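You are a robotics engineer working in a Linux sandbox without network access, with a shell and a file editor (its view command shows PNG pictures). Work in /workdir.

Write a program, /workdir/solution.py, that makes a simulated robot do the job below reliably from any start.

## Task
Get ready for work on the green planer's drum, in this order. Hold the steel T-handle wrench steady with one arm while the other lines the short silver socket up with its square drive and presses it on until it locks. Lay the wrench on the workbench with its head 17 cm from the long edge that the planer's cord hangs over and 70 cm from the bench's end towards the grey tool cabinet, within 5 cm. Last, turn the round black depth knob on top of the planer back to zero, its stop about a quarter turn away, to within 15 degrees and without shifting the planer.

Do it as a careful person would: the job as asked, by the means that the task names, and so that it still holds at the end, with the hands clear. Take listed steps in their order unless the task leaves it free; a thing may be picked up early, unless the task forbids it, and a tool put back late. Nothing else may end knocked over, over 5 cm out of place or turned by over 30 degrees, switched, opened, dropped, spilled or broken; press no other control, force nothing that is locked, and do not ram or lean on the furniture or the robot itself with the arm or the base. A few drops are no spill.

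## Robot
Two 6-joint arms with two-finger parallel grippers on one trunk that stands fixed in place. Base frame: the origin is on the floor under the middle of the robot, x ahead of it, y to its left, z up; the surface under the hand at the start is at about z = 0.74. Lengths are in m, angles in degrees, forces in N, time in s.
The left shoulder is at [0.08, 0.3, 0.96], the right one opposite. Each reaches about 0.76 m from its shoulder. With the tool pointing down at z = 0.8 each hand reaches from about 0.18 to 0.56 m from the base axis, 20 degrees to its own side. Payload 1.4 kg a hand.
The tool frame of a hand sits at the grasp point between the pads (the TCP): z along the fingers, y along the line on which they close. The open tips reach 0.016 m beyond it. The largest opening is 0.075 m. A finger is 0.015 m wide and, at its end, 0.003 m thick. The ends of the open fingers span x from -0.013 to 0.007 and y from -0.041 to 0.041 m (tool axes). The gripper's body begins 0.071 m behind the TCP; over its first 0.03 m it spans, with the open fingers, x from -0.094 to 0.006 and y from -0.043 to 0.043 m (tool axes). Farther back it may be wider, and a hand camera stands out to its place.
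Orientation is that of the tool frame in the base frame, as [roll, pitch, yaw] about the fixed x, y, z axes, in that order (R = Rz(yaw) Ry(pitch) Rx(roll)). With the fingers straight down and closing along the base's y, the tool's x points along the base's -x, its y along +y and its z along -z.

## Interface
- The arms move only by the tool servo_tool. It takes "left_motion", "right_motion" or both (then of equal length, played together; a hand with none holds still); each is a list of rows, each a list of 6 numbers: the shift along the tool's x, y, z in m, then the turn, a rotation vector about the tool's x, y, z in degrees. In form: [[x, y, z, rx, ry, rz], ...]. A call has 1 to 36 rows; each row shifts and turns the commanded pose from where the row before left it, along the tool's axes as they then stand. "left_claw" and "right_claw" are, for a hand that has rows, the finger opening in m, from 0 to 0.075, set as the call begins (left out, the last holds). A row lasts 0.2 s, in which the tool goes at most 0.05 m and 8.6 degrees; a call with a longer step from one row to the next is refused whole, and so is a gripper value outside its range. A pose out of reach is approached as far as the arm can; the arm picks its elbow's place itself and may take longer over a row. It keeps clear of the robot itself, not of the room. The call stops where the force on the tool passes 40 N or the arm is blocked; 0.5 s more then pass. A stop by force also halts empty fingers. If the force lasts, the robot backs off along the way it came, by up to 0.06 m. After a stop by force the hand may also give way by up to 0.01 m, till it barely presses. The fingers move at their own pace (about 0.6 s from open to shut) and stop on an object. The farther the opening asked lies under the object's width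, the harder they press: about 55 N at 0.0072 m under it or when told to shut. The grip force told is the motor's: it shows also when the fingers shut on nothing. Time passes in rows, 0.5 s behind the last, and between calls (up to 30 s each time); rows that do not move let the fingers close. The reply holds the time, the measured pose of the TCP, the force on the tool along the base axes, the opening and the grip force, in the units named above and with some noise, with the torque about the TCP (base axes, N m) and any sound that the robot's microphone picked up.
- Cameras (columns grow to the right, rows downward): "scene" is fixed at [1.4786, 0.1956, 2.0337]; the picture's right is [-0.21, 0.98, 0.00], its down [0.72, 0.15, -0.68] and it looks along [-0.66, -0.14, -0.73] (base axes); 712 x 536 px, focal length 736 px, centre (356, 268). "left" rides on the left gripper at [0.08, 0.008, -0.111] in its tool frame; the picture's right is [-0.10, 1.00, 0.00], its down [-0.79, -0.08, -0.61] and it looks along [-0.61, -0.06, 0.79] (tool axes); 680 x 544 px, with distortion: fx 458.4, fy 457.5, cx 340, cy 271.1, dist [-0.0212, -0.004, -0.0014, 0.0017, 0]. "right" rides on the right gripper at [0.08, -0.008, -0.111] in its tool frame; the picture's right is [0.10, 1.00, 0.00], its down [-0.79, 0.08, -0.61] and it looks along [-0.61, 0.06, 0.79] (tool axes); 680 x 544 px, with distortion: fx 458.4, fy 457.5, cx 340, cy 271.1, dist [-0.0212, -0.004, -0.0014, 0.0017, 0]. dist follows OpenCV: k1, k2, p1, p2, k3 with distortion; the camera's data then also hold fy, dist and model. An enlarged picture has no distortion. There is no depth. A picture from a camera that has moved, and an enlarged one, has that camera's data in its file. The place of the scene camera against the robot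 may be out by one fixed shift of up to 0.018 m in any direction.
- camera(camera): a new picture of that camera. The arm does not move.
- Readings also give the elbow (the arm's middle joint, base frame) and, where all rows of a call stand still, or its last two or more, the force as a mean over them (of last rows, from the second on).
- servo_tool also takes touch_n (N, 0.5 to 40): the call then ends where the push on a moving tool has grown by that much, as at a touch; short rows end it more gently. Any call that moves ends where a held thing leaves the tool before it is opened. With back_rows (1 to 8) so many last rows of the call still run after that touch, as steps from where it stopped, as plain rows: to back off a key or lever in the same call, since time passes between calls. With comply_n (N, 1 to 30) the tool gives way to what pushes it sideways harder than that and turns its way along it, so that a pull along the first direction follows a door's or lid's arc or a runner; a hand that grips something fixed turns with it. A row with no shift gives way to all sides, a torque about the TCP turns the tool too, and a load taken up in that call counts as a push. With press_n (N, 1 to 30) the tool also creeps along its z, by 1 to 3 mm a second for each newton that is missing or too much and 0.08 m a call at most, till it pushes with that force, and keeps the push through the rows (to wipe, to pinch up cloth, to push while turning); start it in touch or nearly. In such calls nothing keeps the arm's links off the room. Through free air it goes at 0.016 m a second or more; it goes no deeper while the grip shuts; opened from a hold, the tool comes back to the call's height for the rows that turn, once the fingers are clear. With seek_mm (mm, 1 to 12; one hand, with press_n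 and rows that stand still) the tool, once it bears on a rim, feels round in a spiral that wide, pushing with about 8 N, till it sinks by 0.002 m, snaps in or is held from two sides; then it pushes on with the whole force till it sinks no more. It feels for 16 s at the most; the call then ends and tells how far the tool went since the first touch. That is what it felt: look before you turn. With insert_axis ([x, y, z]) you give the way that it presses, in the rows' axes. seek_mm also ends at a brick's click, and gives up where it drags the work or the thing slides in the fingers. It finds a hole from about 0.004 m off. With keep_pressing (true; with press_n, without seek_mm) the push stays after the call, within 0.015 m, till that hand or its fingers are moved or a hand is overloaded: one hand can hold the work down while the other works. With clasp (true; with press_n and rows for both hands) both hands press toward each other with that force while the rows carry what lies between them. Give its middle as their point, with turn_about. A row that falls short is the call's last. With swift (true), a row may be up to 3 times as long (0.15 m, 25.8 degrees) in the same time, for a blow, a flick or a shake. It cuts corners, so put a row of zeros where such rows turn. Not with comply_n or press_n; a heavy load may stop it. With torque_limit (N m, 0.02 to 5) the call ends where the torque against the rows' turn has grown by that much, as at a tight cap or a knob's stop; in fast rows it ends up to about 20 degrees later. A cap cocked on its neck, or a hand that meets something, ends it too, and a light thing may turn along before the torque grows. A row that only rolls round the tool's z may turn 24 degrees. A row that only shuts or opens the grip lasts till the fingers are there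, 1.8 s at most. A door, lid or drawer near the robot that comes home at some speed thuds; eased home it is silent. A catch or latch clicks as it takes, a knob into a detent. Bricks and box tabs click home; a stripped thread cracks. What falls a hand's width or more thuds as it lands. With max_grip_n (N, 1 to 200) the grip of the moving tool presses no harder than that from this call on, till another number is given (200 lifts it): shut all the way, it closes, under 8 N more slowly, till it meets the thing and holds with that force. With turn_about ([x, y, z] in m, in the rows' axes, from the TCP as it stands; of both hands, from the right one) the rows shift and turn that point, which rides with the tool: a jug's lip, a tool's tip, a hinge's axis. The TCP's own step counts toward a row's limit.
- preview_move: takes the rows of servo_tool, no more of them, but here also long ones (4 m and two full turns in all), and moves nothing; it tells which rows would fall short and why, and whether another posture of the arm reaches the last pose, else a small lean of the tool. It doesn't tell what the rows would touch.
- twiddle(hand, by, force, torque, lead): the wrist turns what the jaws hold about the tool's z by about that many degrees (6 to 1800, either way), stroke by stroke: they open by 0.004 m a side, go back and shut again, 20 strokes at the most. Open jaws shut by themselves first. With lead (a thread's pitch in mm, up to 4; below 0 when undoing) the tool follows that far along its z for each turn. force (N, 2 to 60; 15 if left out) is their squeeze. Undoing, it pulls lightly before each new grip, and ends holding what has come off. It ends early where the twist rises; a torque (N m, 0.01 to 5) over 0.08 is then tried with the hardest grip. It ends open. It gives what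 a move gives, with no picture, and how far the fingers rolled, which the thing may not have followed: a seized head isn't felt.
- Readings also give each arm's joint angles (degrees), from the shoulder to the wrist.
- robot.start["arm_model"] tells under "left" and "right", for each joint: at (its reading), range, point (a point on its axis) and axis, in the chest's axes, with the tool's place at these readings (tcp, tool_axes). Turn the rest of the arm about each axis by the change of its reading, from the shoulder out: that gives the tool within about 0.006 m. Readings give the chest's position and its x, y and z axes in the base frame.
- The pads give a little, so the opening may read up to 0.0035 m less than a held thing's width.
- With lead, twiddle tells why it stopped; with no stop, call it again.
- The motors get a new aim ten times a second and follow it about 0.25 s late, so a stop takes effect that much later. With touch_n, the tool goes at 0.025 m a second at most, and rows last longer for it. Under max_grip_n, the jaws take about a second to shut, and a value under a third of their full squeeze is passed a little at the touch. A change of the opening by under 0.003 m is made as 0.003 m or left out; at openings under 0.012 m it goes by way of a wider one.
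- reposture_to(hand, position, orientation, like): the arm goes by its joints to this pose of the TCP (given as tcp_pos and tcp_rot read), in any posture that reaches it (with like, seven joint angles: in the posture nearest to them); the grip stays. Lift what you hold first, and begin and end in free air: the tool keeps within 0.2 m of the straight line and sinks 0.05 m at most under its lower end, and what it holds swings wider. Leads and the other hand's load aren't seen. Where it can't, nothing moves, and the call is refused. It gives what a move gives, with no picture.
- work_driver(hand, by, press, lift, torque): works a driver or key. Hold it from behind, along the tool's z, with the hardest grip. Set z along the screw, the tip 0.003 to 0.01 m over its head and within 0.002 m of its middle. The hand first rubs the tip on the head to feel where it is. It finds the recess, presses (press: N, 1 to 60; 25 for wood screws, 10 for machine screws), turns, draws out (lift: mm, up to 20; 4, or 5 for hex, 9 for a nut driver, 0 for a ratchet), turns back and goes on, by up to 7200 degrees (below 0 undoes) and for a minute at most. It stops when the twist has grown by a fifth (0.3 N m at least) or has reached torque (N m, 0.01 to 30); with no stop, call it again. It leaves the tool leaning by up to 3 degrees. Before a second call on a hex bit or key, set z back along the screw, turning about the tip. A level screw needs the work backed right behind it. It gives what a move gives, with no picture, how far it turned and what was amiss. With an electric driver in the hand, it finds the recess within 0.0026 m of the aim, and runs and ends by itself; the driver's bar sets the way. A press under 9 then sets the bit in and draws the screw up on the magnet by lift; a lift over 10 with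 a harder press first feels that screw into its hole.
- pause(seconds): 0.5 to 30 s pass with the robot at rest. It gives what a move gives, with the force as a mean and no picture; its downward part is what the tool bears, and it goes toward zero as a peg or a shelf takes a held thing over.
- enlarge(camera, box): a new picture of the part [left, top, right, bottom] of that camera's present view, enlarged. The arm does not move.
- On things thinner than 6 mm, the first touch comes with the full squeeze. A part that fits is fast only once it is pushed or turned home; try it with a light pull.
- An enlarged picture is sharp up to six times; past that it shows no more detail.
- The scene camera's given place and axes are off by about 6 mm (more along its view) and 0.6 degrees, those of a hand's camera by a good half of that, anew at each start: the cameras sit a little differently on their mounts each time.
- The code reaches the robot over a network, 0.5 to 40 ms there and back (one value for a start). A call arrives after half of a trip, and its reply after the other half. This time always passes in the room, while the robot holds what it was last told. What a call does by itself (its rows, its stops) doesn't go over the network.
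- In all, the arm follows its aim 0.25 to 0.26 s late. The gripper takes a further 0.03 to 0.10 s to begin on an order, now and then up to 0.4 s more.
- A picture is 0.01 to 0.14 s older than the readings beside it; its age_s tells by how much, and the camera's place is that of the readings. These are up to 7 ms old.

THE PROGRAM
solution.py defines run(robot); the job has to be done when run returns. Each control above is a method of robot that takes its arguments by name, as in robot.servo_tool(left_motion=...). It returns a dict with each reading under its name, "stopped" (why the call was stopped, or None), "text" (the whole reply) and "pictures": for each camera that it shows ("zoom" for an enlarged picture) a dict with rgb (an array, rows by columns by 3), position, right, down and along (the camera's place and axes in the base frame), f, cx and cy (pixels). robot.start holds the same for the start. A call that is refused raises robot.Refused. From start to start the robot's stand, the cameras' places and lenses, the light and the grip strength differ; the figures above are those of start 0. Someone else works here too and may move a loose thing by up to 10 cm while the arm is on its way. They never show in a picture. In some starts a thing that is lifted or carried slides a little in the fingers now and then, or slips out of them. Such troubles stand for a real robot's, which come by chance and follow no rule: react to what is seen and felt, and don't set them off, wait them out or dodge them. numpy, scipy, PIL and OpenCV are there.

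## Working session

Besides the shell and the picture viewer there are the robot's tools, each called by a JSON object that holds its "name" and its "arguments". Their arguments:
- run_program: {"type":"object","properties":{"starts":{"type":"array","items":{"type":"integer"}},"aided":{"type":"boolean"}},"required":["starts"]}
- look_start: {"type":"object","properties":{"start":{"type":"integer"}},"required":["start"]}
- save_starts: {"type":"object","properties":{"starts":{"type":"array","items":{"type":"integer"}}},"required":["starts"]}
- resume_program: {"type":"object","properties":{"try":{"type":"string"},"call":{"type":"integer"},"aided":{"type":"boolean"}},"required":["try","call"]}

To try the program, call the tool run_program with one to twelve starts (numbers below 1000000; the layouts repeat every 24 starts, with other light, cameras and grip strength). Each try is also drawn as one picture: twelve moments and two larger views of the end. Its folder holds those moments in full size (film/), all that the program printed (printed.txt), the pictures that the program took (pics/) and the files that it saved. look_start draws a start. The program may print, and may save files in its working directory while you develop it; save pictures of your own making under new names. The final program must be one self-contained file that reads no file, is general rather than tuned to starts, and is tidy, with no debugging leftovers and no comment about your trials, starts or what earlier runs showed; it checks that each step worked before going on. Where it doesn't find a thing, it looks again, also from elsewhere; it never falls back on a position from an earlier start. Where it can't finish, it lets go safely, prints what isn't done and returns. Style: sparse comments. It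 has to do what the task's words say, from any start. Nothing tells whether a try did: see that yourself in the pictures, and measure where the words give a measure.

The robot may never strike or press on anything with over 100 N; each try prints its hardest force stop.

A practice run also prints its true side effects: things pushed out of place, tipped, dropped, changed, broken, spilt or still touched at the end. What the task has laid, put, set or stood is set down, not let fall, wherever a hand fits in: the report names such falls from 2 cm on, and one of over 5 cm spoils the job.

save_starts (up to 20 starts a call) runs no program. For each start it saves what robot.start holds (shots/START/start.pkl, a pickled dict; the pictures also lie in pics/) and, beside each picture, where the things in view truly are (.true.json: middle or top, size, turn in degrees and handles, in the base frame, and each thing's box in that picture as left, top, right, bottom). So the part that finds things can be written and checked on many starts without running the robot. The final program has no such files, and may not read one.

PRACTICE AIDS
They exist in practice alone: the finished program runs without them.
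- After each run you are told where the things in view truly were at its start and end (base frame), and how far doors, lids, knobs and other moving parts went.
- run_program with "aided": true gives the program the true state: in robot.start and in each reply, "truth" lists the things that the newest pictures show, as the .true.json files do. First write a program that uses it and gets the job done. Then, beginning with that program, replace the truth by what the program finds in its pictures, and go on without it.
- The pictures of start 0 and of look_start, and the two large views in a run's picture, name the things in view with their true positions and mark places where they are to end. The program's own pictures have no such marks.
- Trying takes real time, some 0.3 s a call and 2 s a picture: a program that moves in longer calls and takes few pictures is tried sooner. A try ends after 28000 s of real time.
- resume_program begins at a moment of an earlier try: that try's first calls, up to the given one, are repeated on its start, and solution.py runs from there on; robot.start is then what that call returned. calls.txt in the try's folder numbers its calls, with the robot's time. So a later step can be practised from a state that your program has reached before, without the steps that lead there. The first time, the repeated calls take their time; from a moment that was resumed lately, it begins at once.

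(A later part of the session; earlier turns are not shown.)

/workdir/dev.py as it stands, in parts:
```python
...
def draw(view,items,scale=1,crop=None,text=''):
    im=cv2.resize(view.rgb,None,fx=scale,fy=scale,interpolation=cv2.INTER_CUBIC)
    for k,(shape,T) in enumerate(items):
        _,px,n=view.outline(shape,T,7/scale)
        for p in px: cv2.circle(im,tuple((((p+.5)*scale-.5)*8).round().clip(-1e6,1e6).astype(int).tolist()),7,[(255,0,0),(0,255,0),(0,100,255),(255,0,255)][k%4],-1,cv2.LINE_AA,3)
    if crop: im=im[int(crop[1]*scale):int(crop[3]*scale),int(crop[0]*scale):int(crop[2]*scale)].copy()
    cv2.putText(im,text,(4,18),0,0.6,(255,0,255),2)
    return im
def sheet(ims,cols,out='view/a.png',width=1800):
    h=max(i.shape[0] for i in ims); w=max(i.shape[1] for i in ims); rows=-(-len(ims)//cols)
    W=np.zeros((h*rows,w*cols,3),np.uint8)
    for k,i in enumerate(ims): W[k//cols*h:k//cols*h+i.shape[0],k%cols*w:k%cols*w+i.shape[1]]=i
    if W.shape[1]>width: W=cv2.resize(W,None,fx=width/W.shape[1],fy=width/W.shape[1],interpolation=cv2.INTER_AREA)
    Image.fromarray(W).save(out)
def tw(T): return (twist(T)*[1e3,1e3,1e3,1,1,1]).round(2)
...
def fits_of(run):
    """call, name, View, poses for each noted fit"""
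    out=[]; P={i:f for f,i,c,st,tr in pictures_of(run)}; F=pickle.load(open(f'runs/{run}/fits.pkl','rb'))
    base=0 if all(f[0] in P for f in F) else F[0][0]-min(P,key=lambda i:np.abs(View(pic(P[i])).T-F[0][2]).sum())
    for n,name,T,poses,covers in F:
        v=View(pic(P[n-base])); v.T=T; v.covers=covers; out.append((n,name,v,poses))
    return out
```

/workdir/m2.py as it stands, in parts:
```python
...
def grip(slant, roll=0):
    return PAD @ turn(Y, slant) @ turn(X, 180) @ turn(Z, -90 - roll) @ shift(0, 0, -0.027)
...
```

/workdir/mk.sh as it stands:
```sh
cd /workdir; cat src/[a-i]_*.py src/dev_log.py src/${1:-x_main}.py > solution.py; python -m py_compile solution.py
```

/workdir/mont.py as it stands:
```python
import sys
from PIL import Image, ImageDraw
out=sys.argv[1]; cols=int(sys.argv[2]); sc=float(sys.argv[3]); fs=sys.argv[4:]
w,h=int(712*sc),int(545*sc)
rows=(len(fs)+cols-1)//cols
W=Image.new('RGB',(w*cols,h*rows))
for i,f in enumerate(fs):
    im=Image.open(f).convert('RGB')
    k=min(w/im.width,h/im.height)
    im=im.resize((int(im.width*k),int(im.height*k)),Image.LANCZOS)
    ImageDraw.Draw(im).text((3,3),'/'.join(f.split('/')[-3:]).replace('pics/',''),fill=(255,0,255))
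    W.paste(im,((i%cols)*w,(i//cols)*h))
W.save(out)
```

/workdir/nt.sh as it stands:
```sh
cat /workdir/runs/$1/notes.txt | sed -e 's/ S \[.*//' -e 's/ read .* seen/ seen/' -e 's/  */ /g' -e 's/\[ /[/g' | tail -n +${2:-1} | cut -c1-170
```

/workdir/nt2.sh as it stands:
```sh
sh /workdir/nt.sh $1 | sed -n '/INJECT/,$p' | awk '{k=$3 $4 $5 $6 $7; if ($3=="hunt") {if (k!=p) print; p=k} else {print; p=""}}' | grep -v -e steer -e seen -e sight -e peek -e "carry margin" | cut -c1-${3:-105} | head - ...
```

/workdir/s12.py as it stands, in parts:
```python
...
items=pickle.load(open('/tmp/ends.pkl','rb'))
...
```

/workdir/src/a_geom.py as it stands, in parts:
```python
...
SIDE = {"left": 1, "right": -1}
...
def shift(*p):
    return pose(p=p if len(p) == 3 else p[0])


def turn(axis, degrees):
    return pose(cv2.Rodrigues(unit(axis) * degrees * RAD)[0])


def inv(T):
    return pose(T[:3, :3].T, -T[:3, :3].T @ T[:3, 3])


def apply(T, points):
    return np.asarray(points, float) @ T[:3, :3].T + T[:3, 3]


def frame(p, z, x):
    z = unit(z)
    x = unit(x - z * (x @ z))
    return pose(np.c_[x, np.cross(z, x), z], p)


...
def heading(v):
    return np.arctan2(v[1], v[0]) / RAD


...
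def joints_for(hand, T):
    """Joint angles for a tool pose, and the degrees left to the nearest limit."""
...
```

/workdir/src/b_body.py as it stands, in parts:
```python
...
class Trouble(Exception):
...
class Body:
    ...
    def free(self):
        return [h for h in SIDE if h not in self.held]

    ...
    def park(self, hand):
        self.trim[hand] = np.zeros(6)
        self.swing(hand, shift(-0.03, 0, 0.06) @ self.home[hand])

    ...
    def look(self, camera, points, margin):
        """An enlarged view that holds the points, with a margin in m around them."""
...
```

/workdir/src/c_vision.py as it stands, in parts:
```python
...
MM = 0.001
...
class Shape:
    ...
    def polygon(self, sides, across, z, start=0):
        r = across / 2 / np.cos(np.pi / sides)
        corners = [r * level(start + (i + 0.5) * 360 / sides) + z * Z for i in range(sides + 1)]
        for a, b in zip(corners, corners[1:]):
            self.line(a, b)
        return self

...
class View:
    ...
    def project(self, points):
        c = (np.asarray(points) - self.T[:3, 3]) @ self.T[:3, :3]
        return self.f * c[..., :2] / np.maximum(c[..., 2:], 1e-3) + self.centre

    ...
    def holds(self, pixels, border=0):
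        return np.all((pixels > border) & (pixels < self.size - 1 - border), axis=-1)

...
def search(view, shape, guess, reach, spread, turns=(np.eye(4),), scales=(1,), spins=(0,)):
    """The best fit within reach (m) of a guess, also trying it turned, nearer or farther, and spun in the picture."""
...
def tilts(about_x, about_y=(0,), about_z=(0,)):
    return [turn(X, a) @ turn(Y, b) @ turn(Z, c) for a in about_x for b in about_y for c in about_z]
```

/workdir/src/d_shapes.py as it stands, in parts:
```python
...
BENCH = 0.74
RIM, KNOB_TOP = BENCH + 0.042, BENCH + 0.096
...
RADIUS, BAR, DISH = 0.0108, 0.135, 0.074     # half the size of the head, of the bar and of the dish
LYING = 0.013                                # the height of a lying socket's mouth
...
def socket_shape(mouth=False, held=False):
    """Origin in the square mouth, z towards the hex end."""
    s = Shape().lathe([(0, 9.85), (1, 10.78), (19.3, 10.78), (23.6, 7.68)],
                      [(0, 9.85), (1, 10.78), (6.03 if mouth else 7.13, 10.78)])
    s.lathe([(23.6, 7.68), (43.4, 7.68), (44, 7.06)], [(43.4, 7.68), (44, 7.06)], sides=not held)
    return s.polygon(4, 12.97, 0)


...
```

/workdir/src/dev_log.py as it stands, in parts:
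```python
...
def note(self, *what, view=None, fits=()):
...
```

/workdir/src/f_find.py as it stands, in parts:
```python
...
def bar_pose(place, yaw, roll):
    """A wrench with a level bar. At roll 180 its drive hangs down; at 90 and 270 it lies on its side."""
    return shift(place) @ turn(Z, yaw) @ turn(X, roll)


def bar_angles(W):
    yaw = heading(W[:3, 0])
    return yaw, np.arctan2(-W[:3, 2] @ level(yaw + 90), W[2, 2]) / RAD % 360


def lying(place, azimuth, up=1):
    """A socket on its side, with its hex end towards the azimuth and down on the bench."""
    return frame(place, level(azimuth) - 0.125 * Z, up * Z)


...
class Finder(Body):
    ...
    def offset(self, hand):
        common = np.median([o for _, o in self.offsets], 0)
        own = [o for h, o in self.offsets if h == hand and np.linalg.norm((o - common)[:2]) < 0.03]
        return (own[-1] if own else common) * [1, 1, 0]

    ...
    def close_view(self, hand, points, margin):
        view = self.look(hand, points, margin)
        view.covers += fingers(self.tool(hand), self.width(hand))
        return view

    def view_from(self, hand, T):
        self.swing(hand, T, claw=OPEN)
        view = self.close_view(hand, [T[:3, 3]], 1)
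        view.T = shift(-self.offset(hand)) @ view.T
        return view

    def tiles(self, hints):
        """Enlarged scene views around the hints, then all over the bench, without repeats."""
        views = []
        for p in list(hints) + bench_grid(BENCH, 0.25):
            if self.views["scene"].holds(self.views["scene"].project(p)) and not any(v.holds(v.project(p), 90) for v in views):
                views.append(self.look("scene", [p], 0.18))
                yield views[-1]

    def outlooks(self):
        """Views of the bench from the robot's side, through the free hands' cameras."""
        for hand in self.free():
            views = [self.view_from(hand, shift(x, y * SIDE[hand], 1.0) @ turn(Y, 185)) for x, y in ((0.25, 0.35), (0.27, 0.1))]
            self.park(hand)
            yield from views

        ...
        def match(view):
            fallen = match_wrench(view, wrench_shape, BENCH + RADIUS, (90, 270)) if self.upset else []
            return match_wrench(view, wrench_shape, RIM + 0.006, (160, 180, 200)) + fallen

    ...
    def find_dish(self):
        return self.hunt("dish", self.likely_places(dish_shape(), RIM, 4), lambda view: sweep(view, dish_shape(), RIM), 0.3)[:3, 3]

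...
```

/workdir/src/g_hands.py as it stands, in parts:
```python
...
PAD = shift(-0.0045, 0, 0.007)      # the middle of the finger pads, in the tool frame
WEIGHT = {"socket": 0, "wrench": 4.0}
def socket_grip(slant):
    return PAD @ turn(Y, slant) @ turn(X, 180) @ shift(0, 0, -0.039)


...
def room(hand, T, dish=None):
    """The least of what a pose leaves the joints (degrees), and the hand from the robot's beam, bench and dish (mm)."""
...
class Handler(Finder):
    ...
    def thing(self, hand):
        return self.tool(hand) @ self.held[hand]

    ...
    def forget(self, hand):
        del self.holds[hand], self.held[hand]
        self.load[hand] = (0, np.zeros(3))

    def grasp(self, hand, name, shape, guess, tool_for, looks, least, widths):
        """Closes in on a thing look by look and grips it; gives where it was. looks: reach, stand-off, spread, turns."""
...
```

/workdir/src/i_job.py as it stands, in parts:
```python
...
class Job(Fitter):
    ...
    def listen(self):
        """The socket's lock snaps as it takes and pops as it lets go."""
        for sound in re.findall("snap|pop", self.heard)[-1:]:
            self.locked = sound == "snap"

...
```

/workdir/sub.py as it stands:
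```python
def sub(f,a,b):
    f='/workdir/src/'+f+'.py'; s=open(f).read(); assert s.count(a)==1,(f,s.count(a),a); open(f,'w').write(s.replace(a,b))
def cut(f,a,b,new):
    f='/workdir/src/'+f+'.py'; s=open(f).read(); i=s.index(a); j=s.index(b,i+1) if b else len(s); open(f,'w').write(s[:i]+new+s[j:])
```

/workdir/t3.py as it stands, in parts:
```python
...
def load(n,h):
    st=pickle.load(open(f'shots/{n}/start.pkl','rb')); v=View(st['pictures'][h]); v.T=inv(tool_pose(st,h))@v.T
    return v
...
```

```bash
cd /workdir; python - <<'EOF'
from sub import sub, cut
sub('a_geom','OTHER = {"left": "right", "right": "left"}\n','')
sub('d_shapes','    return s.polygon(4, 12.97, 0)\n\n\ndef wrench','    return s.polygon(4, 12.97, 0) if mouth else s\n\n\ndef wrench')
sub('f_find','        view = self.close_view(hand, [T[:3, 3]], 1)\n','        view = self.look(hand, [T[:3, 3]], 1)\n')
cut('f_find','    def outlooks(','    def likely_places','''    def outlooks(self):
        """Views of the bench from the robot's side, through the free hands' cameras, unless a held thing is in the way."""
        for hand in self.free() if all(abs(self.want[h][1, 3]) > 0.25 for h in self.held) else ():
            views = [self.view_from(hand, shift(x, y * SIDE[hand], 1.0) @ turn(Y, pitch))
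                     for x, y, pitch in ((0.25, 0.35, 185), (0.32, 0.3, 162), (0.32, 0.1, 162), (0.27, 0.1, 185))]
            self.park(hand)
            yield from views

    def hunt(self, name, hints, match, sure):
        """Goes through views till a match is sure; a fair one is left for a hand's camera to judge."""
        found, hints = [(0, None)], [self.lost[name]] if name in self.lost else hints
        for view in chain(self.tiles(hints), self.outlooks()):
            for score, T in match(view):
                far = min((np.linalg.norm((T[:3, 3] - p)[:2]) for p in hints), default=0)
                doubts = sum(np.linalg.norm(T[:3, 3] - p) < 0.03 for p in self.doubts)
                if (inv(self.edge) @ T)[0, 3] > 0:
                    found.append((score - np.clip(0.5 * (far - 0.06), 0, 0.1) - 0.04 * doubts, T))
            score, T = max(found, key=lambda f: f[0])
            self.note("hunt", name, score, None if T is None else tw(T), view=view)
            if score > sure:
                return T
        if score < 0.8 * sure:
            raise Trouble(f"the {name} was not found")
        return T

''')
sub('f_find','''        self.offsets, self.doubts, self.upset = [(None, np.zeros(3))], [], False
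''','''        self.offsets, self.doubts, self.lost, self.upset = [(None, np.zeros(3))], [], {}, False
''')
sub('a_geom','from contextlib import suppress\n','from contextlib import suppress\nfrom itertools import chain\n')
sub('f_find','''            self.doubts.append(guess[:3, 3] - self.offset(hand))
''','')
sub('g_hands','''        self.holds[hand], self.held[hand], self.load[hand] = name, grip, (WEIGHT[name], grip[:3, 3])
''','''        self.holds[hand], self.held[hand], self.load[hand] = name, grip, (WEIGHT[name], grip[:3, 3])
        self.doubts.clear()
        self.lost.pop(name, None)
''')
sub('i_job','''            self.forget(hand)
        self.listen()
''','''            self.lost[self.holds[hand]] = self.thing(hand)[:3, 3] * [1, 1, 0] + BENCH * Z
            self.forget(hand)
        self.listen()
''')
cut('g_hands','def room(','def easiest','''def room(hand, T, dish=None):
    """The least of what a pose leaves the joints (degrees), and the hand from the robot's beam, bench and dish (mm)."""
    camera, heel, *tips = apply(T, [(0.08, 0, -0.111), (-0.094, 0, -0.071), (0, 0.025, 0), (0, -0.025, 0)])
    gaps = [max(camera[0] - 0.195, camera[2] - 0.86), camera[2] - BENCH - 0.035, heel[2] - BENCH]
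    if dish is not None:
        for p, radius, size in ((camera, BAR, 0.035), (heel, BAR, 0), (tips[0], DISH, 0), (tips[1], DISH, 0)):
            gaps.append(max(np.linalg.norm((p - dish)[:2]) - radius, p[2] - RIM - 0.012) - size)
    return min(joints_for(hand, T)[1], min(gaps) / MM)


''')
sub('g_hands','''def socket_grip(slant):
    return PAD @ turn(Y, slant)''','''def socket_grip(slant):
    """By the neck, slant degrees off its axis. The steep grips, for a lying socket, stay off the bench."""
    return PAD @ shift(0, 0, 0.005 if abs(slant) > 50 else 0) @ turn(Y, slant)''')
sub('g_hands','''        standing = S[2, 2] > 0.7
        if not standing:
            self.dish = self.find_dish()
''','''        standing = S[2, 2] > 0.7
        if not standing:
            self.dish = self.find_dish()
        self.doubts.append(S[:3, 3])
''')
sub('g_hands','''        yaw, roll = bar_angles(W)
        guess = bar_pose(W[:3, 3] + self.offset("right")''','''        self.doubts.append(W[:3, 3])
        yaw, roll = bar_angles(W)
        guess = bar_pose(W[:3, 3] + self.offset("right")''')
sub('g_hands','''        choices = [(h, flip, s) for s in (26, 10)''','''        self.doubts.append(W[:3, 3])
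        choices = [(h, flip, s) for s in (26, 10)''')
sub('g_hands','tilts(range(-12, 13, 6)))','tilts(range(-18, 19, 6)))')
EOF
python - <<'EOF'
s=open('/workdir/dev.py').read()
s=s.replace("""    base=0 if all(f[0] in P for f in F) else""","""    base=0 if F[0][0] in P else""").replace("""    for n,name,T,poses,covers in F:
""","""    for n,name,T,poses,covers in F:
        if n-base not in P: continue
""")
open('/workdir/dev.py','w').write(s)
EOF
OMP_NUM_THREADS=1 python w1.py
```

```text
036_start2 59:0.42(0.20 0.31) 102:0.38(0.19 0.26)
036_start5 44:0.43(0.38 0.01) 56:0.42(0.38 0.01) 68:0.43(0.38 0.01) 81:0.44(0.38 0.01) 100:0.44(0.38 0.01) 119:0.32(0.38 0.00)
036_start6 26:0.45(0.44 -0.32) 28:0.59(0.44 -0.32) 47:0.48(0.44 -0.32) 52:0.59(0.45 -0.32) 75:0.27(0.45 0.43) 92:0.58(0.46 -0.32)
036_start7 80:0.41(0.49 0.06) 82:0.56(0.48 0.06) 106:0.36(0.42 0.04) 122:0.37(0.42 0.03)
035_start2 32:0.40(0.46 -0.24)
035_start5 78:0.50(0.48 0.10) 80:0.48(0.48 0.10) 99:0.50(0.48 0.10) 101:0.39(0.48 0.10) 119:0.31(0.48 -0.10) 137:0.51(0.48 0.10)
[0.41 0.05] left 120 same (19, -135) any (20, 60)
[0.41 0.05] left 95 same (20, -135) any (20, 60)
[0.41 0.05] left -95 same (20, 165) any (20, 165)
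[0.41 0.05] right 120 same (0, 150) any (20, 75)
[0.41 0.05] right 95 same (20, 150) any (20, 150)
[0.41 0.05] right -95 same (20, 165) any (20, 165)
[0.41 0.05] left 120 same (19, -135) any (20, 60)
[0.41 0.05] left 95 same (20, -135) any (20, 60)
[0.41 0.05] left -95 same (20, 165) any (20, 165)
[0.41 0.05] right 120 same (0, 150) any (20, 60)
[0.41 0.05] right 95 same (20, 150) any (20, 150)
[0.41 0.05] right -95 same (20, 165) any (20, 165)
[0.36 0.05] left 120 same (18, 60) any (20, -120)
[0.36 0.05] left 95 same (19, 60) any (20, 60)
[0.36 0.05] left -95 same (20, 135) any (20, 165)
[0.36 0.05] right 120 same (0, 150) any (20, 60)
[0.36 0.05] right 95 same (9, 150) any (20, 150)
[0.36 0.05] right -95 same (20, -120) any (20, 165)
```

```bash
cd /workdir; cat > w2.py <<'EOF'
exec(open('dev.py').read()); exec(open('src/f_find.py').read()); exec(open('src/g_hands.py').read())
sel={'036_start2':(59,102),'036_start6':(75,123,26),'036_start5':(44,),'036_start7':(80,106,122),'035_start2':(32,),'035_start5':(78,99)}
V=[]
for run,ns in sel.items():
    V+=[(run[-1]+':%d'%n,v,poses[0]) for n,name,v,poses in fits_of(run) if name=='spot' and n in ns]
print([k for k,_,_ in V])
ims=[]
for label,sh,spread,turns in (('base',socket_shape(),(8,2,.01),tilts(range(-18,19,6))),('y5',socket_shape(),(8,5,.01),tilts(range(-18,19,6),(-4,4))),('y8',socket_shape(),(12,8,.01),tilts(range(-18,19,6),(-6,0,6)))):
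    out=[]
    for k,v,P in V:
        g=lying(P[:3,3],heading(P[:3,2]),np.sign(P[2,0]))
        f=search(v,sh,g,0.07,(0.008,0.008,0.008,*spread),turns,(0.9,1,1.1)); out.append("%.2f"%f.score)
        if label=='y8':
            c=v.project(apply(f.T,[0,0,.02])); c=np.clip(c,90,v.size-90); ims.append(draw(v,[(sh,f.T)],2,(c[0]-90,c[1]-90,c[0]+90,c[1]+90),k))
    print(label,*out)
sheet(ims,6,width=1500)
for place,dish in (((0.41,0.05),(0.55,-0.15)),((0.41,0.05),(0.55,-0.10)),((0.36,0.05),(0.50,-0.10))):
  place=np.r_[place,BENCH+LYING]; dish=np.r_[dish,RIM]
  m=lambda h,T:min(room(h,T,dish),room(h,shift(0,0,.07)@T,dish))
  print([(a,round(max(m(h,lying(place,a,np.sign(k))@inv(socket_grip(k))) for k in (-60,60) for h in SIDE))) for a in range(-180,180,15)])
EOF
OMP_NUM_THREADS=1 python w2.py
```

```text
['2:59', '2:102', '6:26', '6:75', '6:123', '5:44', '7:80', '7:106', '7:122', '2:32', '5:78', '5:99']
base 0.42 0.38 0.45 0.27 0.41 0.43 0.41 0.36 0.37 0.40 0.50 0.50
y5 0.41 0.35 0.52 0.27 0.40 0.45 0.43 0.39 0.40 0.39 0.52 0.53
y8 0.38 0.38 0.52 0.26 0.42 0.45 0.44 0.41 0.40 0.41 0.51 0.52
[(-180, 20), (-165, 20), (-150, 20), (-135, 20), (-120, 20), (-105, 18), (-90, -4), (-75, -27), (-60, -34), (-45, -34), (-30, -49), (-15, -88), (0, -78), (15, -46), (30, -15), (45, 0), (60, 20), (75, 20), (90, 20), (105, 20), (120, 20), (135, 20), (150, 20), (165, 20)]
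[(-180, 20), (-165, 20), (-150, 20), (-135, 20), (-120, 20), (-105, 18), (-90, -4), (-75, -34), (-60, -34), (-45, -34), (-30, -49), (-15, -88), (0, -78), (15, -46), (30, -15), (45, 0), (60, 20), (75, 20), (90, 20), (105, 20), (120, 20), (135, 20), (150, 20), (165, 20)]
[(-180, 4), (-165, 18), (-150, 20), (-135, 20), (-120, 20), (-105, 18), (-90, -8), (-75, -34), (-60, -34), (-45, -34), (-30, -34), (-15, -46), (0, -36), (15, -25), (30, -3), (45, 16), (60, 20), (75, 20), (90, 20), (105, 20), (120, 20), (135, 20), (150, 20), (165, 20)]
```

View /workdir/view/a.png

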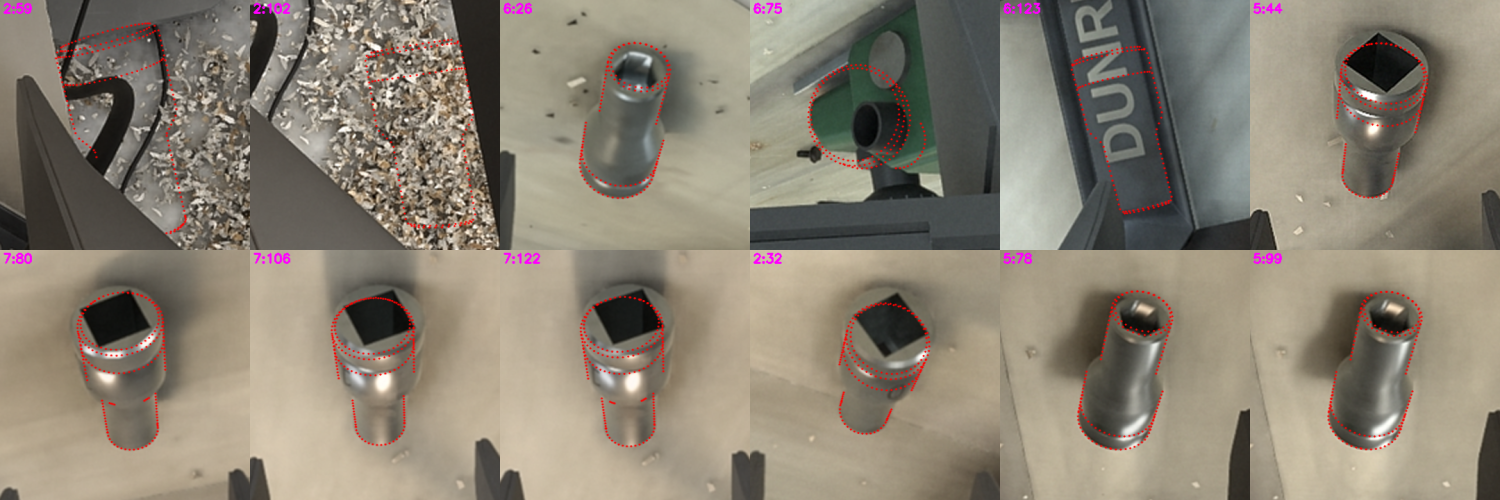

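```bash
cd /workdir; python - <<'EOF'
from sub import sub, cut
sub('g_hands','for s in (-60, 60, 120, 95) for h in hands','for s in (-60, 60, 95, -95, 120) for h in hands')
cut('g_hands','        near = tilts((-3, 3), (-3, 3))\n','        self.offsets.append((hand, seen[:3, 3] - S','''        near, spread = tilts((-3, 3), (-3, 3)), (4, 4, 0.01)
        looks = ([(0.07, 0.012, (1.5, 1.5, 0.01), near)] if standing else
                 [(0.07, 0.035, (8, 5, 0.01), tilts(range(-18, 19, 6), (-4, 4))), (0.02, 0.012, spread, near)])
        seen = self.grasp(hand, "socket", socket_shape(), guess, lambda U: frame(U[:3, 3], U[:3, 2], guess[:3, 0]) @ inv(grip),
                          looks + [(0.012, 0, spread, near)], 0.37, (0.012, 0.017))
''')
sub('g_hands','return lying(place + LYING * Z, azimuth) @ inv(self.held[hand])','return lying(place + LYING * Z, azimuth, np.sign(slant)) @ inv(self.held[hand])')
sub('g_hands','azimuths = (90, -75) if','azimuths = (120, 90, 150, -135, 75) if')
EOF
sh mk.sh x_fault; rm -f fault_count.txt; cat faults.txt
```

```text
["after('take_socket', 1, lambda j, o: drop(j, 'right'))",
 "after('align', 1, lambda j, o: drop(j, 'left'))",
 "after('take_socket', 2, lambda j, o: tipped(j, 'left', 30, 40))",
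 "after('take_socket', 1, lambda j, o: tipped(j, 'right', 35))"]
```

{"name": "run_program", "arguments": {"starts": [2,5,6,7], "aided": true}}

```text
start 2: the program ran to its end; ended at 216 s after 85 calls; force stops 0; side effects: socket is still touched; picture: runs/037_start2/film.png
truly, at the start (base frame, m): sliding t-handle middle [0.493, -0.107, 0.781], turned -45.0 degrees; workbench middle top [0.5, 0.08, 0.74], turned -90.0 degrees; planer depth knob middle [0.583, 0.272, 0.814], turned to 90.0 degrees (shut 0.0, open 240.0); ten millimetre socket middle [0.42, -0.25, 0.762], turned -90.0 degrees; try square middle [0.331, 0.434, 0.744], turned 48.0 degrees; planer front shoe middle [0.583, 0.278, 0.744], slid to 0.0007 (shut 0.0, open 0.002); t-handle bar middle [0.493, -0.104, 0.788], slid to -0.0 (shut 0.115, open -0.111); electric planer middle [0.575, 0.408, 0.813], turned -89.0 degrees; steel parts dish middle [0.5, -0.1, 0.761], turned -90.0 degrees; wax tin lid middle [0.5, -0.6, 0.767], turned -90.0 degrees; wax tin middle [0.5, -0.6, 0.755], turned -90.0 degrees; clamp bolt middle [0.648, 0.099, 0.745], turned -64.0 degrees
truly, at the end (base frame, m): sliding t-handle middle [0.493, -0.107, 0.781], turned -45.0 degrees; workbench middle top [0.5, 0.08, 0.74], turned -90.0 degrees; planer depth knob middle [0.583, 0.272, 0.814], turned to 89.9 degrees (shut 0.0, open 240.0); ten millimetre socket middle [0.519, -0.376, 0.825], turned -178.0 degrees; wax tin lid middle [0.5, -0.6, 0.767], turned -90.0 degrees; try square middle [0.333, 0.435, 0.744], turned 48.0 degrees; wax tin middle [0.5, -0.6, 0.755], turned -90.0 degrees; t-handle bar middle [0.493, -0.104, 0.788], slid to -0.0 (shut 0.115, open -0.111); electric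 planer middle [0.575, 0.408, 0.813], turned -89.0 degrees; steel parts dish middle [0.5, -0.1, 0.761], turned -90.0 degrees; planer front shoe middle [0.583, 0.278, 0.744], slid to 0.0007 (shut 0.0, open 0.002); cross-head screwdriver middle [0.9, -0.489, 0.752], turned -90.0 degrees; clamp bolt middle [0.648, 0.099, 0.745], turned -64.0 degrees; long nail middle [0.847, -0.18, 0.743], turned -90.0 degrees; long nail middle [0.847, -0.1, 0.743], turned -90.0 degrees
truly, parts that move: planer depth knob turns from 0 (shut) to 240 (open) degrees: 90 at the start, 89.9 to 90 on the way, 89.9 at the end; planer front shoe slides from 0 (shut) to 2 (open) mm: 0.7 at the start, 0.7 to 0.7 on the way, 0.7 at the end; t-handle bar slides from 115 (shut) to -111 (open) mm: -0 at the start, -0 to -0 on the way, -0 at the end; planer trigger slides from 0 (shut) to 7 (open) mm: -0 at the start, -0 to -0 on the way, -0 at the end
FAULT after('take_socket', 1, lambda j, o: tipped(j, 'right', 35))
While pressing the socket on: injected
While pressing the socket on: the hand's camera does not see what it is to take
While pressing the socket on: no grip is in reach
While pressing the socket on: no grip is in reach
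While pressing the socket on: no grip is in reach
While pressing the socket on: no grip is in reach
While pressing the socket on: no grip is in reach
While pressing the socket on: no grip is in reach
Not done: pressing the socket on; laying the wrench in its place; turning the depth knob to zero

start 5: the program ran to its end; ended at 481 s after 227 calls; force stops 0; side effects: none; picture: runs/037_start5/film.png
truly, at the start (base frame, m): sliding t-handle middle [0.493, -0.107, 0.781], turned -45.0 degrees; workbench middle top [0.5, 0.08, 0.74], turned -90.0 degrees; planer depth knob middle [0.583, 0.272, 0.814], turned to 90.0 degrees (shut 0.0, open 240.0); ten millimetre socket middle [0.42, -0.25, 0.762], turned -90.0 degrees; try square middle [0.331, 0.434, 0.744], turned 48.0 degrees; planer front shoe middle [0.583, 0.278, 0.744], slid to 0.0007 (shut 0.0, open 0.002); electric planer middle [0.575, 0.408, 0.813], turned -89.0 degrees; t-handle bar middle [0.493, -0.104, 0.788], slid to -0.0 (shut 0.115, open -0.111); steel parts dish middle [0.5, -0.1, 0.761], turned -90.0 degrees; wax tin lid middle [0.5, -0.6, 0.767], turned -90.0 degrees; wax tin middle [0.5, -0.6, 0.755], turned -90.0 degrees; clamp bolt middle [0.648, 0.099, 0.745], turned -64.0 degrees
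truly, at the end (base frame, m): sliding t-handle middle [0.376, 0.038, 0.751], turned -1.0 degrees; workbench middle top [0.5, 0.08, 0.74], turned -90.0 degrees; planer depth knob middle [0.583, 0.272, 0.814], turned to 0.0 degrees (shut 0.0, open 240.0); try square middle [0.333, 0.436, 0.744], turned 48.0 degrees; electric planer middle [0.575, 0.408, 0.813], turned -89.0 degrees; planer front shoe middle [0.583, 0.278, 0.744], slid to 0.0 (shut 0.0, open 0.002); ten millimetre socket middle [0.376, 0.069, 0.751], turned -1.0 degrees; steel parts dish middle [0.5, -0.1, 0.761], turned -90.0 degrees; t-handle bar middle [0.373, 0.032, 0.751], slid to -0.0005 (shut 0.115, open -0.111); wax tin lid middle [0.5, -0.6, 0.767], turned -90.0 degrees; wax tin middle [0.5, -0.6, 0.755], turned -90.0 degrees; clamp bolt middle [0.648, 0.099, 0.745], turned -64.0 degrees
truly, parts that move: planer depth knob turns from 0 (shut) to 240 (open) degrees: 90 at the start, -0 to 90 on the way, 0 at the end; planer front shoe slides from 0 (shut) to 2 (open) mm: 0.7 at the start, 0 to 0.7 on the way, 0 at the end; t-handle bar slides from 115 (shut) to -111 (open) mm: -0 at the start, -0.6 to -0 on the way, -0.5 at the end; planer trigger slides from 0 (shut) to 7 (open) mm: -0 at the start, -0 to -0 on the way, -0 at the end; planer drum turns from 0 (shut) to 360 (open) degrees: 2.8 at the start, 2.8 to 4.7 on the way, 4.7 at the end
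FAULT after('take_socket', 1, lambda j, o: drop(j, 'right'))
While pressing the socket on: injected
While pressing the socket on: the socket was missed

start 6: the program ran to its end; ended at 557 s after 231 calls; force stops 0; side effects: none; picture: runs/037_start6/film.png
truly, at the start (base frame, m): sliding t-handle middle [0.543, -0.157, 0.781], turned -45.0 degrees; workbench middle top [0.55, 0.03, 0.74], turned -90.0 degrees; planer depth knob middle [0.633, 0.222, 0.814], turned to 90.0 degrees (shut 0.0, open 240.0); ten millimetre socket middle [0.47, -0.3, 0.762], turned -90.0 degrees; try square middle [0.381, 0.384, 0.744], turned 48.0 degrees; t-handle bar middle [0.543, -0.154, 0.788], slid to -0.0 (shut 0.115, open -0.111); steel parts dish middle [0.55, -0.15, 0.761], turned -90.0 degrees; electric planer middle [0.624, 0.358, 0.813], turned -89.0 degrees; planer front shoe middle [0.633, 0.228, 0.744], slid to 0.0007 (shut 0.0, open 0.002); wax tin lid middle [0.55, -0.65, 0.767], turned -90.0 degrees; wax tin middle [0.55, -0.65, 0.755], turned -90.0 degrees; clamp bolt middle [0.698, 0.049, 0.745], turned -64.0 degrees
truly, at the end (base frame, m): sliding t-handle middle [0.417, -0.031, 0.751], turned -6.0 degrees; workbench middle top [0.55, 0.03, 0.74], turned -90.0 degrees; planer depth knob middle [0.634, 0.221, 0.814], turned to 0.0 degrees (shut 0.0, open 240.0); try square middle [0.384, 0.386, 0.744], turned 48.0 degrees; steel parts dish middle [0.55, -0.15, 0.761], turned -90.0 degrees; electric planer middle [0.624, 0.358, 0.813], turned -88.0 degrees; t-handle bar middle [0.413, -0.037, 0.751], slid to -0.0012 (shut 0.115, open -0.111); planer front shoe middle [0.634, 0.227, 0.744], slid to 0.0 (shut 0.0, open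 0.002); ten millimetre socket middle [0.42, -0.001, 0.751], turned 174.0 degrees; wax tin lid middle [0.55, -0.65, 0.767], turned -90.0 degrees; wax tin middle [0.55, -0.65, 0.755], turned -90.0 degrees
truly, parts that move: planer depth knob turns from 0 (shut) to 240 (open) degrees: 90 at the start, -0 to 90 on the way, 0 at the end; t-handle bar slides from 115 (shut) to -111 (open) mm: -0 at the start, -1.2 to -0 on the way, -1.2 at the end; planer front shoe slides from 0 (shut) to 2 (open) mm: 0.7 at the start, 0 to 0.7 on the way, 0 at the end; planer drum turns from 0 (shut) to 360 (open) degrees: 1.9 at the start, 1.9 to 4.1 on the way, 4.1 at the end; planer trigger slides from 0 (shut) to 7 (open) mm: -0 at the start, -0 to -0 on the way, -0 at the end
FAULT after('align', 1, lambda j, o: drop(j, 'left'))
While pressing the socket on: injected

start 7: the program ran to its end; ended at 847 s after 296 calls; force stops 0; side effects: none; picture: runs/037_start7/film.png
truly, at the start (base frame, m): sliding t-handle middle [0.543, -0.107, 0.781], turned -45.0 degrees; workbench middle top [0.55, 0.08, 0.74], turned -90.0 degrees; planer depth knob middle [0.631, 0.272, 0.814], turned to 90.0 degrees (shut 0.0, open 240.0); ten millimetre socket middle [0.47, -0.25, 0.762], turned -90.0 degrees; try square middle [0.381, 0.434, 0.744], turned 48.0 degrees; t-handle bar middle [0.543, -0.104, 0.788], slid to -0.0 (shut 0.115, open -0.111); planer front shoe middle [0.631, 0.278, 0.744], slid to 0.0007 (shut 0.0, open 0.002); electric planer middle [0.625, 0.409, 0.813], turned -90.0 degrees; steel parts dish middle [0.55, -0.1, 0.761], turned -90.0 degrees; wax tin lid middle [0.55, -0.6, 0.767], turned -90.0 degrees; wax tin middle [0.55, -0.6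, 0.755], turned -90.0 degrees; clamp bolt middle [0.698, 0.099, 0.745], turned -64.0 degrees
truly, at the end (base frame, m): sliding t-handle middle [0.543, -0.107, 0.781], turned -45.0 degrees; workbench middle top [0.55, 0.08, 0.74], turned -90.0 degrees; planer depth knob middle [0.631, 0.272, 0.814], turned to 89.6 degrees (shut 0.0, open 240.0); try square middle [0.384, 0.436, 0.744], turned 48.0 degrees; t-handle bar middle [0.543, -0.104, 0.788], slid to -0.0 (shut 0.115, open -0.111); ten millimetre socket middle [0.403, 0.043, 0.75], turned -132.0 degrees; electric planer middle [0.624, 0.409, 0.813], turned -90.0 degrees; planer front shoe middle [0.631, 0.278, 0.744], slid to 0.0007 (shut 0.0, open 0.002); steel parts dish middle [0.55, -0.1, 0.761], turned -90.0 degrees; wax tin lid middle [0.55, -0.6, 0.767], turned -90.0 degrees; wax tin middle [0.55, -0.6, 0.755], turned -90.0 degrees; clamp bolt middle [0.698, 0.099, 0.745], turned -64.0 degrees
truly, parts that move: planer depth knob turns from 0 (shut) to 240 (open) degrees: 90 at the start, 89.6 to 90 on the way, 89.6 at the end; t-handle bar slides from 115 (shut) to -111 (open) mm: -0 at the start, -0 to -0 on the way, -0 at the end; planer front shoe slides from 0 (shut) to 2 (open) mm: 0.7 at the start, 0.7 to 0.7 on the way, 0.7 at the end; planer drum turns from 0 (shut) to 360 (open) degrees: 2.5 at the start, 2.5 to 5 on the way, 5 at the end; planer trigger slides from 0 (shut) to 7 (open) mm: -0 at the start, -0 to -0 on the way, -0 at the end
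FAULT after('take_socket', 2, lambda j, o: tipped(j, 'left', 30, 40))
While pressing the socket on: injected
While pressing the socket on: the hand's camera does not see what it is to take
While pressing the socket on: the hand's camera does not see what it is to take
While pressing the socket on: the socket was missed
While pressing the socket on: no grip is in reach
While pressing the socket on: a move was stopped: the robot is in its own way
While pressing the socket on: the hand's camera does not see what it is to take
While pressing the socket on: a move was stopped: the robot is in its own way
Not done: pressing the socket on; laying the wrench in its place; turning the depth knob to zero
```

```bash
cd /workdir; for r in 037_start2 037_start7; do echo == $r; sh nt2.sh $r 42 100 | grep -v "hunt dish"; done; echo; sh nt2.sh 037_start5 22 100 | grep -v "hunt dish"
```

```text
== 037_start2
 11 19.3 INJECT drop right [0.415 -0.251 0.863]
 13 19.3 TROUBLE pressing the socket on injected
 22 38.9 hunt socket 0.39 [513.4 -335.1 753. 88.4 -64.2 78. ]
 25 44.1 socket grip right 0 120 51.04
 27 49.1 spot right 0.38 [3.8 2. 4.1 1.3 -3.5 0. ]
 29 52.5 spot right 0.34 [-1.9 -0.2 -5.6 -2.1 1.8 -0. ]
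 29 52.5 TROUBLE pressing the socket on the hand's camera does not see what it is to take
 38 70.0 hunt socket 0.34 [513.4 -335.1 753. 88.4 -64.2 78. ]
 43 70.0 hunt socket 0.35 [513.1 -335.4 753. 88.4 -64.2 78. ]
 67 180.2 socket grip right 0 120 51.12
 69 185.2 spot right 0.37 [3.7 2.4 4.1 1.2 -3.6 0. ]
 71 188.5 spot right 0.44 [-3.3 -0.7 -3.4 -2.6 5.6 0. ]
 73 191.0 spot right 0.45 [0.4 -0.5 -3.5 0.2 -0. -0. ]
 75 195.1 socket width 0.0145 [-0.2 0.4 -0.6 -0.1 -0.1 0. ]
 76 197.4 TROUBLE pressing the socket on no grip is in reach
 80 206.0 TROUBLE pressing the socket on no grip is in reach
 81 208.0 TROUBLE pressing the socket on no grip is in reach
 82 210.0 TROUBLE pressing the socket on no grip is in reach
 83 212.0 TROUBLE pressing the socket on no grip is in reach
 84 214.0 TROUBLE pressing the socket on no grip is in reach
== 037_start7
 32 63.1 INJECT drop left [0.41 0.05 0.867]
 34 63.1 TROUBLE pressing the socket on injected
 40 77.0 hunt socket 0.38 [397.1 89.7 753. -105.8 -47.1 -93.4]
 42 77.0 hunt socket 0.40 [397.4 90. 753. -105.8 -47.1 -93.4]
 45 88.1 socket grip left 0 95 41.76
 47 92.9 spot left 0.34 [-6.5 -3.7 5.3 -5.5 4.6 -0. ]
 47 92.9 TROUBLE pressing the socket on the hand's camera does not see what it is to take
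 53 103.0 hunt socket 0.33 [397.1 89.7 753. -105.8 -47.1 -93.4]
 55 103.0 hunt socket 0.37 [397.4 90. 753. -105.8 -47.1 -93.4]
 58 103.0 hunt socket 0.37 [397.4 89.5 753. -105.8 -47.1 -93.4]
 69 140.4 hunt socket 0.40 [408.4 100. 753. -105.8 -47.1 -93.4]
 72 159.1 socket grip left 0 95 40.34
 74 163.6 spot left 0.37 [-6.8 -4. -10.4 -1.9 5. 0. ]
 74 163.6 TROUBLE pressing the socket on the hand's camera does not see what it is to take
 80 173.7 hunt socket 0.29 [397.1 89.7 753. -105.8 -47.1 -93.4]
 82 173.7 hunt socket 0.31 [397.4 90. 753. -105.8 -47.1 -93.4]
 85 173.7 hunt socket 0.32 [397.4 89.5 753. -105.8 -47.1 -93.4]
 86 173.7 hunt socket 0.33 [396.9 89.3 753. -105.8 -47.1 -93.4]
 96 209.8 hunt socket 0.34 [430.1 133.8 753. 40.4 -90.8 35.7]
 96 209.8 hunt socket 0.37 [407.8 99.4 753. -105.8 -47.1 -93.4]
108 287.4 socket grip left 0 95 40.41
110 292.2 spot left 0.38 [-8. -3.8 -8.3 -2.7 4.5 -0. ]
112 295.5 spot left 0.45 [6.9 0.1 -2.9 0.7 -3.9 0. ]
114 297.9 spot left 0.45 [0. -0.9 0.9 0.1 -0.1 -0. ]
116 302.0 socket width 0.0148 [1.9 2.3 2.4 -0. 0.2 -0. ]
117 304.3 stand left 95.00 [378.2 19.1 760.3 -165.5 -68.6 -3.1] 31.24
125 325.0 down [0.402 0.044 0.755] -0.006279
131 337.6 hunt socket 0.35 [382.8 44.4 753. 40.4 -90.8 35.7]
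159 453.1 socket grip left 0 -60 15.39
161 458.8 spot left 0.49 [6.6 2.2 -15.5 5.3 -0.2 -0. ]
163 462.3 spot left 0.54 [-10.6 -1.4 16.9 -2.9 0. -0. ]
165 464.6 spot left 0.54 [-0.2 -0.1 2. 0.2 0. 0. ]
170 474.5 socket width 0 [-0.2 -8.4 -2.2 1.8 0.1 -1.6]
170 474.5 TROUBLE pressing the socket on the socket was missed
176 485.4 hunt socket 0.16 [486.8 -621.7 753. 69.8 -77.5 61.6]
177 485.4 hunt socket 0.33 [387. 56.5 753. 69.8 -77.5 61.6]
192 519.7 hunt socket 0.37 [608.4 333.4 753. 128.6 -13.5 113.5]
192 519.7 hunt socket 0.42 [627.8 337.3 753. -128.6 -13.5 -113.5]

 10 16.4 INJECT drop right [0.412 -0.251 0.861]
 12 16.4 TROUBLE pressing the socket on injected
 21 35.4 hunt socket 0.54 [459.2 -227. 753. 128.6 -13.5 113.5]
 24 41.4 socket grip right 0 95 32.91
 26 44.9 spot right 0.47 [-4.9 0.7 2.1 6. 3.5 -0. ]
 28 48.3 spot right 0.49 [5.2 0.2 -0.7 -0. -4. -0. ]
 30 50.7 spot right 0.48 [0.2 2.1 -1. -0.3 -0.4 0. ]
 32 54.7 socket width 0.0147 [-0.5 0.5 0. -0.1 -0. -0.1]
 33 57.0 stand right 95.00 [349.2 55.9 760.3 154.9 -89.5 2.9] 33.20
 40 74.9 down [0.368 0.027 0.755] -0.005879
 44 81.1 bench [0.216 0.002 0.74 ] 0.50 -0.64
 47 87.4 hunt socket 0.58 [379.7 48.7 753. -50.3 -87.2 -44.4]
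 50 91.8 socket grip left 0 -60 20.23
 52 96.7 spot left 0.49 [-8.8 7.6 -17.5 3.7 -2.2 -0. ]
 54 99.9 spot left 0.42 [-0.5 -0.4 4.2 -0.6 4.5 0. ]
 56 102.2 spot left 0.51 [-1.7 -0.3 3.4 -0.5 1.3 0. ]
 61 112.2 socket width 0 [-3.2 10.4 1.2 -2.2 -0.7 0.3]
 61 112.2 TROUBLE pressing the socket on the socket was missed
 67 122.8 hunt socket 0.19 [286.9 -671.4 740. 0. 0. 0. ]
 68 122.8 hunt socket 0.28 [469.3 -123.9 753. 40.4 -90.8 35.7]
```

```bash
cd /workdir; python - <<'EOF'
import pickle,numpy as np
for run,lo,hi in (('037_start5',55,62),('037_start7',164,171)):
  log=pickle.load(open(f'runs/{run}/log.pkl','rb'))
  for i in range(lo,hi):
    n,kw,o=log[i]; t={x['name']:x for x in o.get('truth') or []}.get('ten millimetre socket')
    if n!='enlarge': print(i,o.get('left_tcp_pos'),o.get('left_tcp_rot'),o.get('left_force'),o.get('left_grip_width'),o.get('left_joint angles'),t and t['centre'])
EOF
sh nt2.sh 037_start5 60 100 | grep -v "hunt dish" | sed -n 22,36p; python mont.py view/a.png 3 0.6 runs/037_start5/fit_05[246]_*.jpg runs/037_start7/fit_16[135]_*.jpg
```

```text
55 [0.3432, 0.0639, 0.7723] [179.6, 39.1, 116.8] [2.0, -1.9, -1.0] 0.045 [34.7, 23.6, 0.0, 137.6, -16.8, 72.9, -22.8] [0.358, 0.046, 0.75]
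57 [0.3434, 0.0612, 0.7667] [179.8, 40.0, 117.5] [-4.7, 2.7, 7.9] 0.0447 [34.9, 25.0, 0.0, 138.3, -20.1, 72.9, -21.7] [0.358, 0.046, 0.75]
58 [0.3436, 0.061, 0.7665] [-180.0, 40.1, 117.7] [-7.6, 5.7, 12.0] 0.0447 [34.9, 25.2, 0.0, 138.3, -20.2, 72.8, -21.6] [0.358, 0.046, 0.75]
59 [0.3437, 0.061, 0.7663] [-179.8, 40.2, 117.7] [-8.4, 6.6, 15.2] 0.0447 [34.8, 25.2, 0.0, 138.2, -20.3, 72.5, -21.7] [0.358, 0.046, 0.75]
60 [0.3436, 0.0611, 0.7662] [-179.9, 40.1, 117.8] [-8.7, 9.0, 18.6] 0.0444 [34.8, 25.3, 0.0, 138.2, -20.2, 72.6, -21.6] [0.358, 0.046, 0.75]
61 [0.3568, 0.0606, 0.7654] [177.1, 41.4, 116.7] [-2.4, 6.6, 11.2] 0.0 [34.4, 26.5, 0.0, 137.6, -22.9, 74.0, -22.1] [0.452, 0.213, 0.75]
164 [0.3603, 0.0013, 0.7689] [179.7, 36.7, -134.4] [1.3, -0.4, 0.6] 0.0447 [53.4, 49.8, 0.0, 84.6, 52.6, 126.1, 101.4] [0.388, 0.039, 0.75]
166 [0.3614, 0.0051, 0.762] [179.6, 36.6, -134.8] [-2.6, 2.2, 2.7] 0.0445 [53.0, 50.0, 0.0, 86.0, 50.5, 126.1, 100.4] [0.388, 0.039, 0.75]
167 [0.3625, 0.0049, 0.7622] [179.0, 36.7, -135.7] [-2.2, 0.8, 1.8] 0.0445 [52.9, 50.3, 0.0, 85.3, 50.9, 126.2, 99.7] [0.388, 0.039, 0.75]
168 [0.3625, 0.0049, 0.7618] [179.0, 36.7, -135.6] [-2.0, 0.1, 4.5] 0.0444 [52.9, 50.4, 0.0, 85.3, 51.0, 126.2, 99.8] [0.388, 0.039, 0.75]
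169 [0.3628, 0.005, 0.7616] [179.3, 36.7, -135.2] [-0.4, -3.6, 6.3] 0.0444 [52.9, 50.3, 0.0, 85.5, 50.8, 126.2, 100.1] [0.388, 0.039, 0.75]
170 [0.37, -0.0006, 0.7608] [-177.4, 36.9, -132.8] [-2.0, -0.2, 3.8] 0.0 [52.8, 50.3, 0.0, 85.8, 48.2, 126.8, 100.6] [0.403, 0.043, 0.75]
 72 133.4 socket grip left 0 95 50.05
 74 137.9 spot left 0.42 [-1.9 -5.1 6.9 -10.5 3.4 -0. ]
 76 141.6 spot left 0.46 [1.4 -0.3 -0.8 -0. -1.6 -0. ]
 78 144.0 spot left 0.47 [0.1 1.1 -0.4 -0.2 -0.1 0. ]
 80 148.3 socket width 0.0147 [0.6 -0.9 1.1 0.2 -0.1 0. ]
 81 150.6 stand left 95.00 [348.8 2.8 760.3 -165.5 -68.6 -3.1] 35.74
 88 166.4 down [0.373 0.027 0.756] -0.006579
 94 178.9 hunt socket 0.40 [385.8 68.5 753. 40.4 -90.8 35.7]
 97 184.2 socket grip right 0 -60 20.23
 99 188.9 spot right 0.52 [-0.8 -3. -5.7 -0.4 3.9 -0. ]
101 192.1 spot right 0.47 [-0.9 1.3 0.5 0.2 -2.6 0. ]
103 194.4 spot right 0.52 [0.6 1.4 -0.4 0.1 -1.3 0. ]
108 204.2 socket width 0.0141 [-10.5 -3. 5.8 1.2 -2.8 0. ]
109 206.5 stand right -60.00 [368.1 33.5 789.5 149. -39.9 66.3] 27.17
118 228.2 down [0.367 0.039 0.743] -0.006979
```

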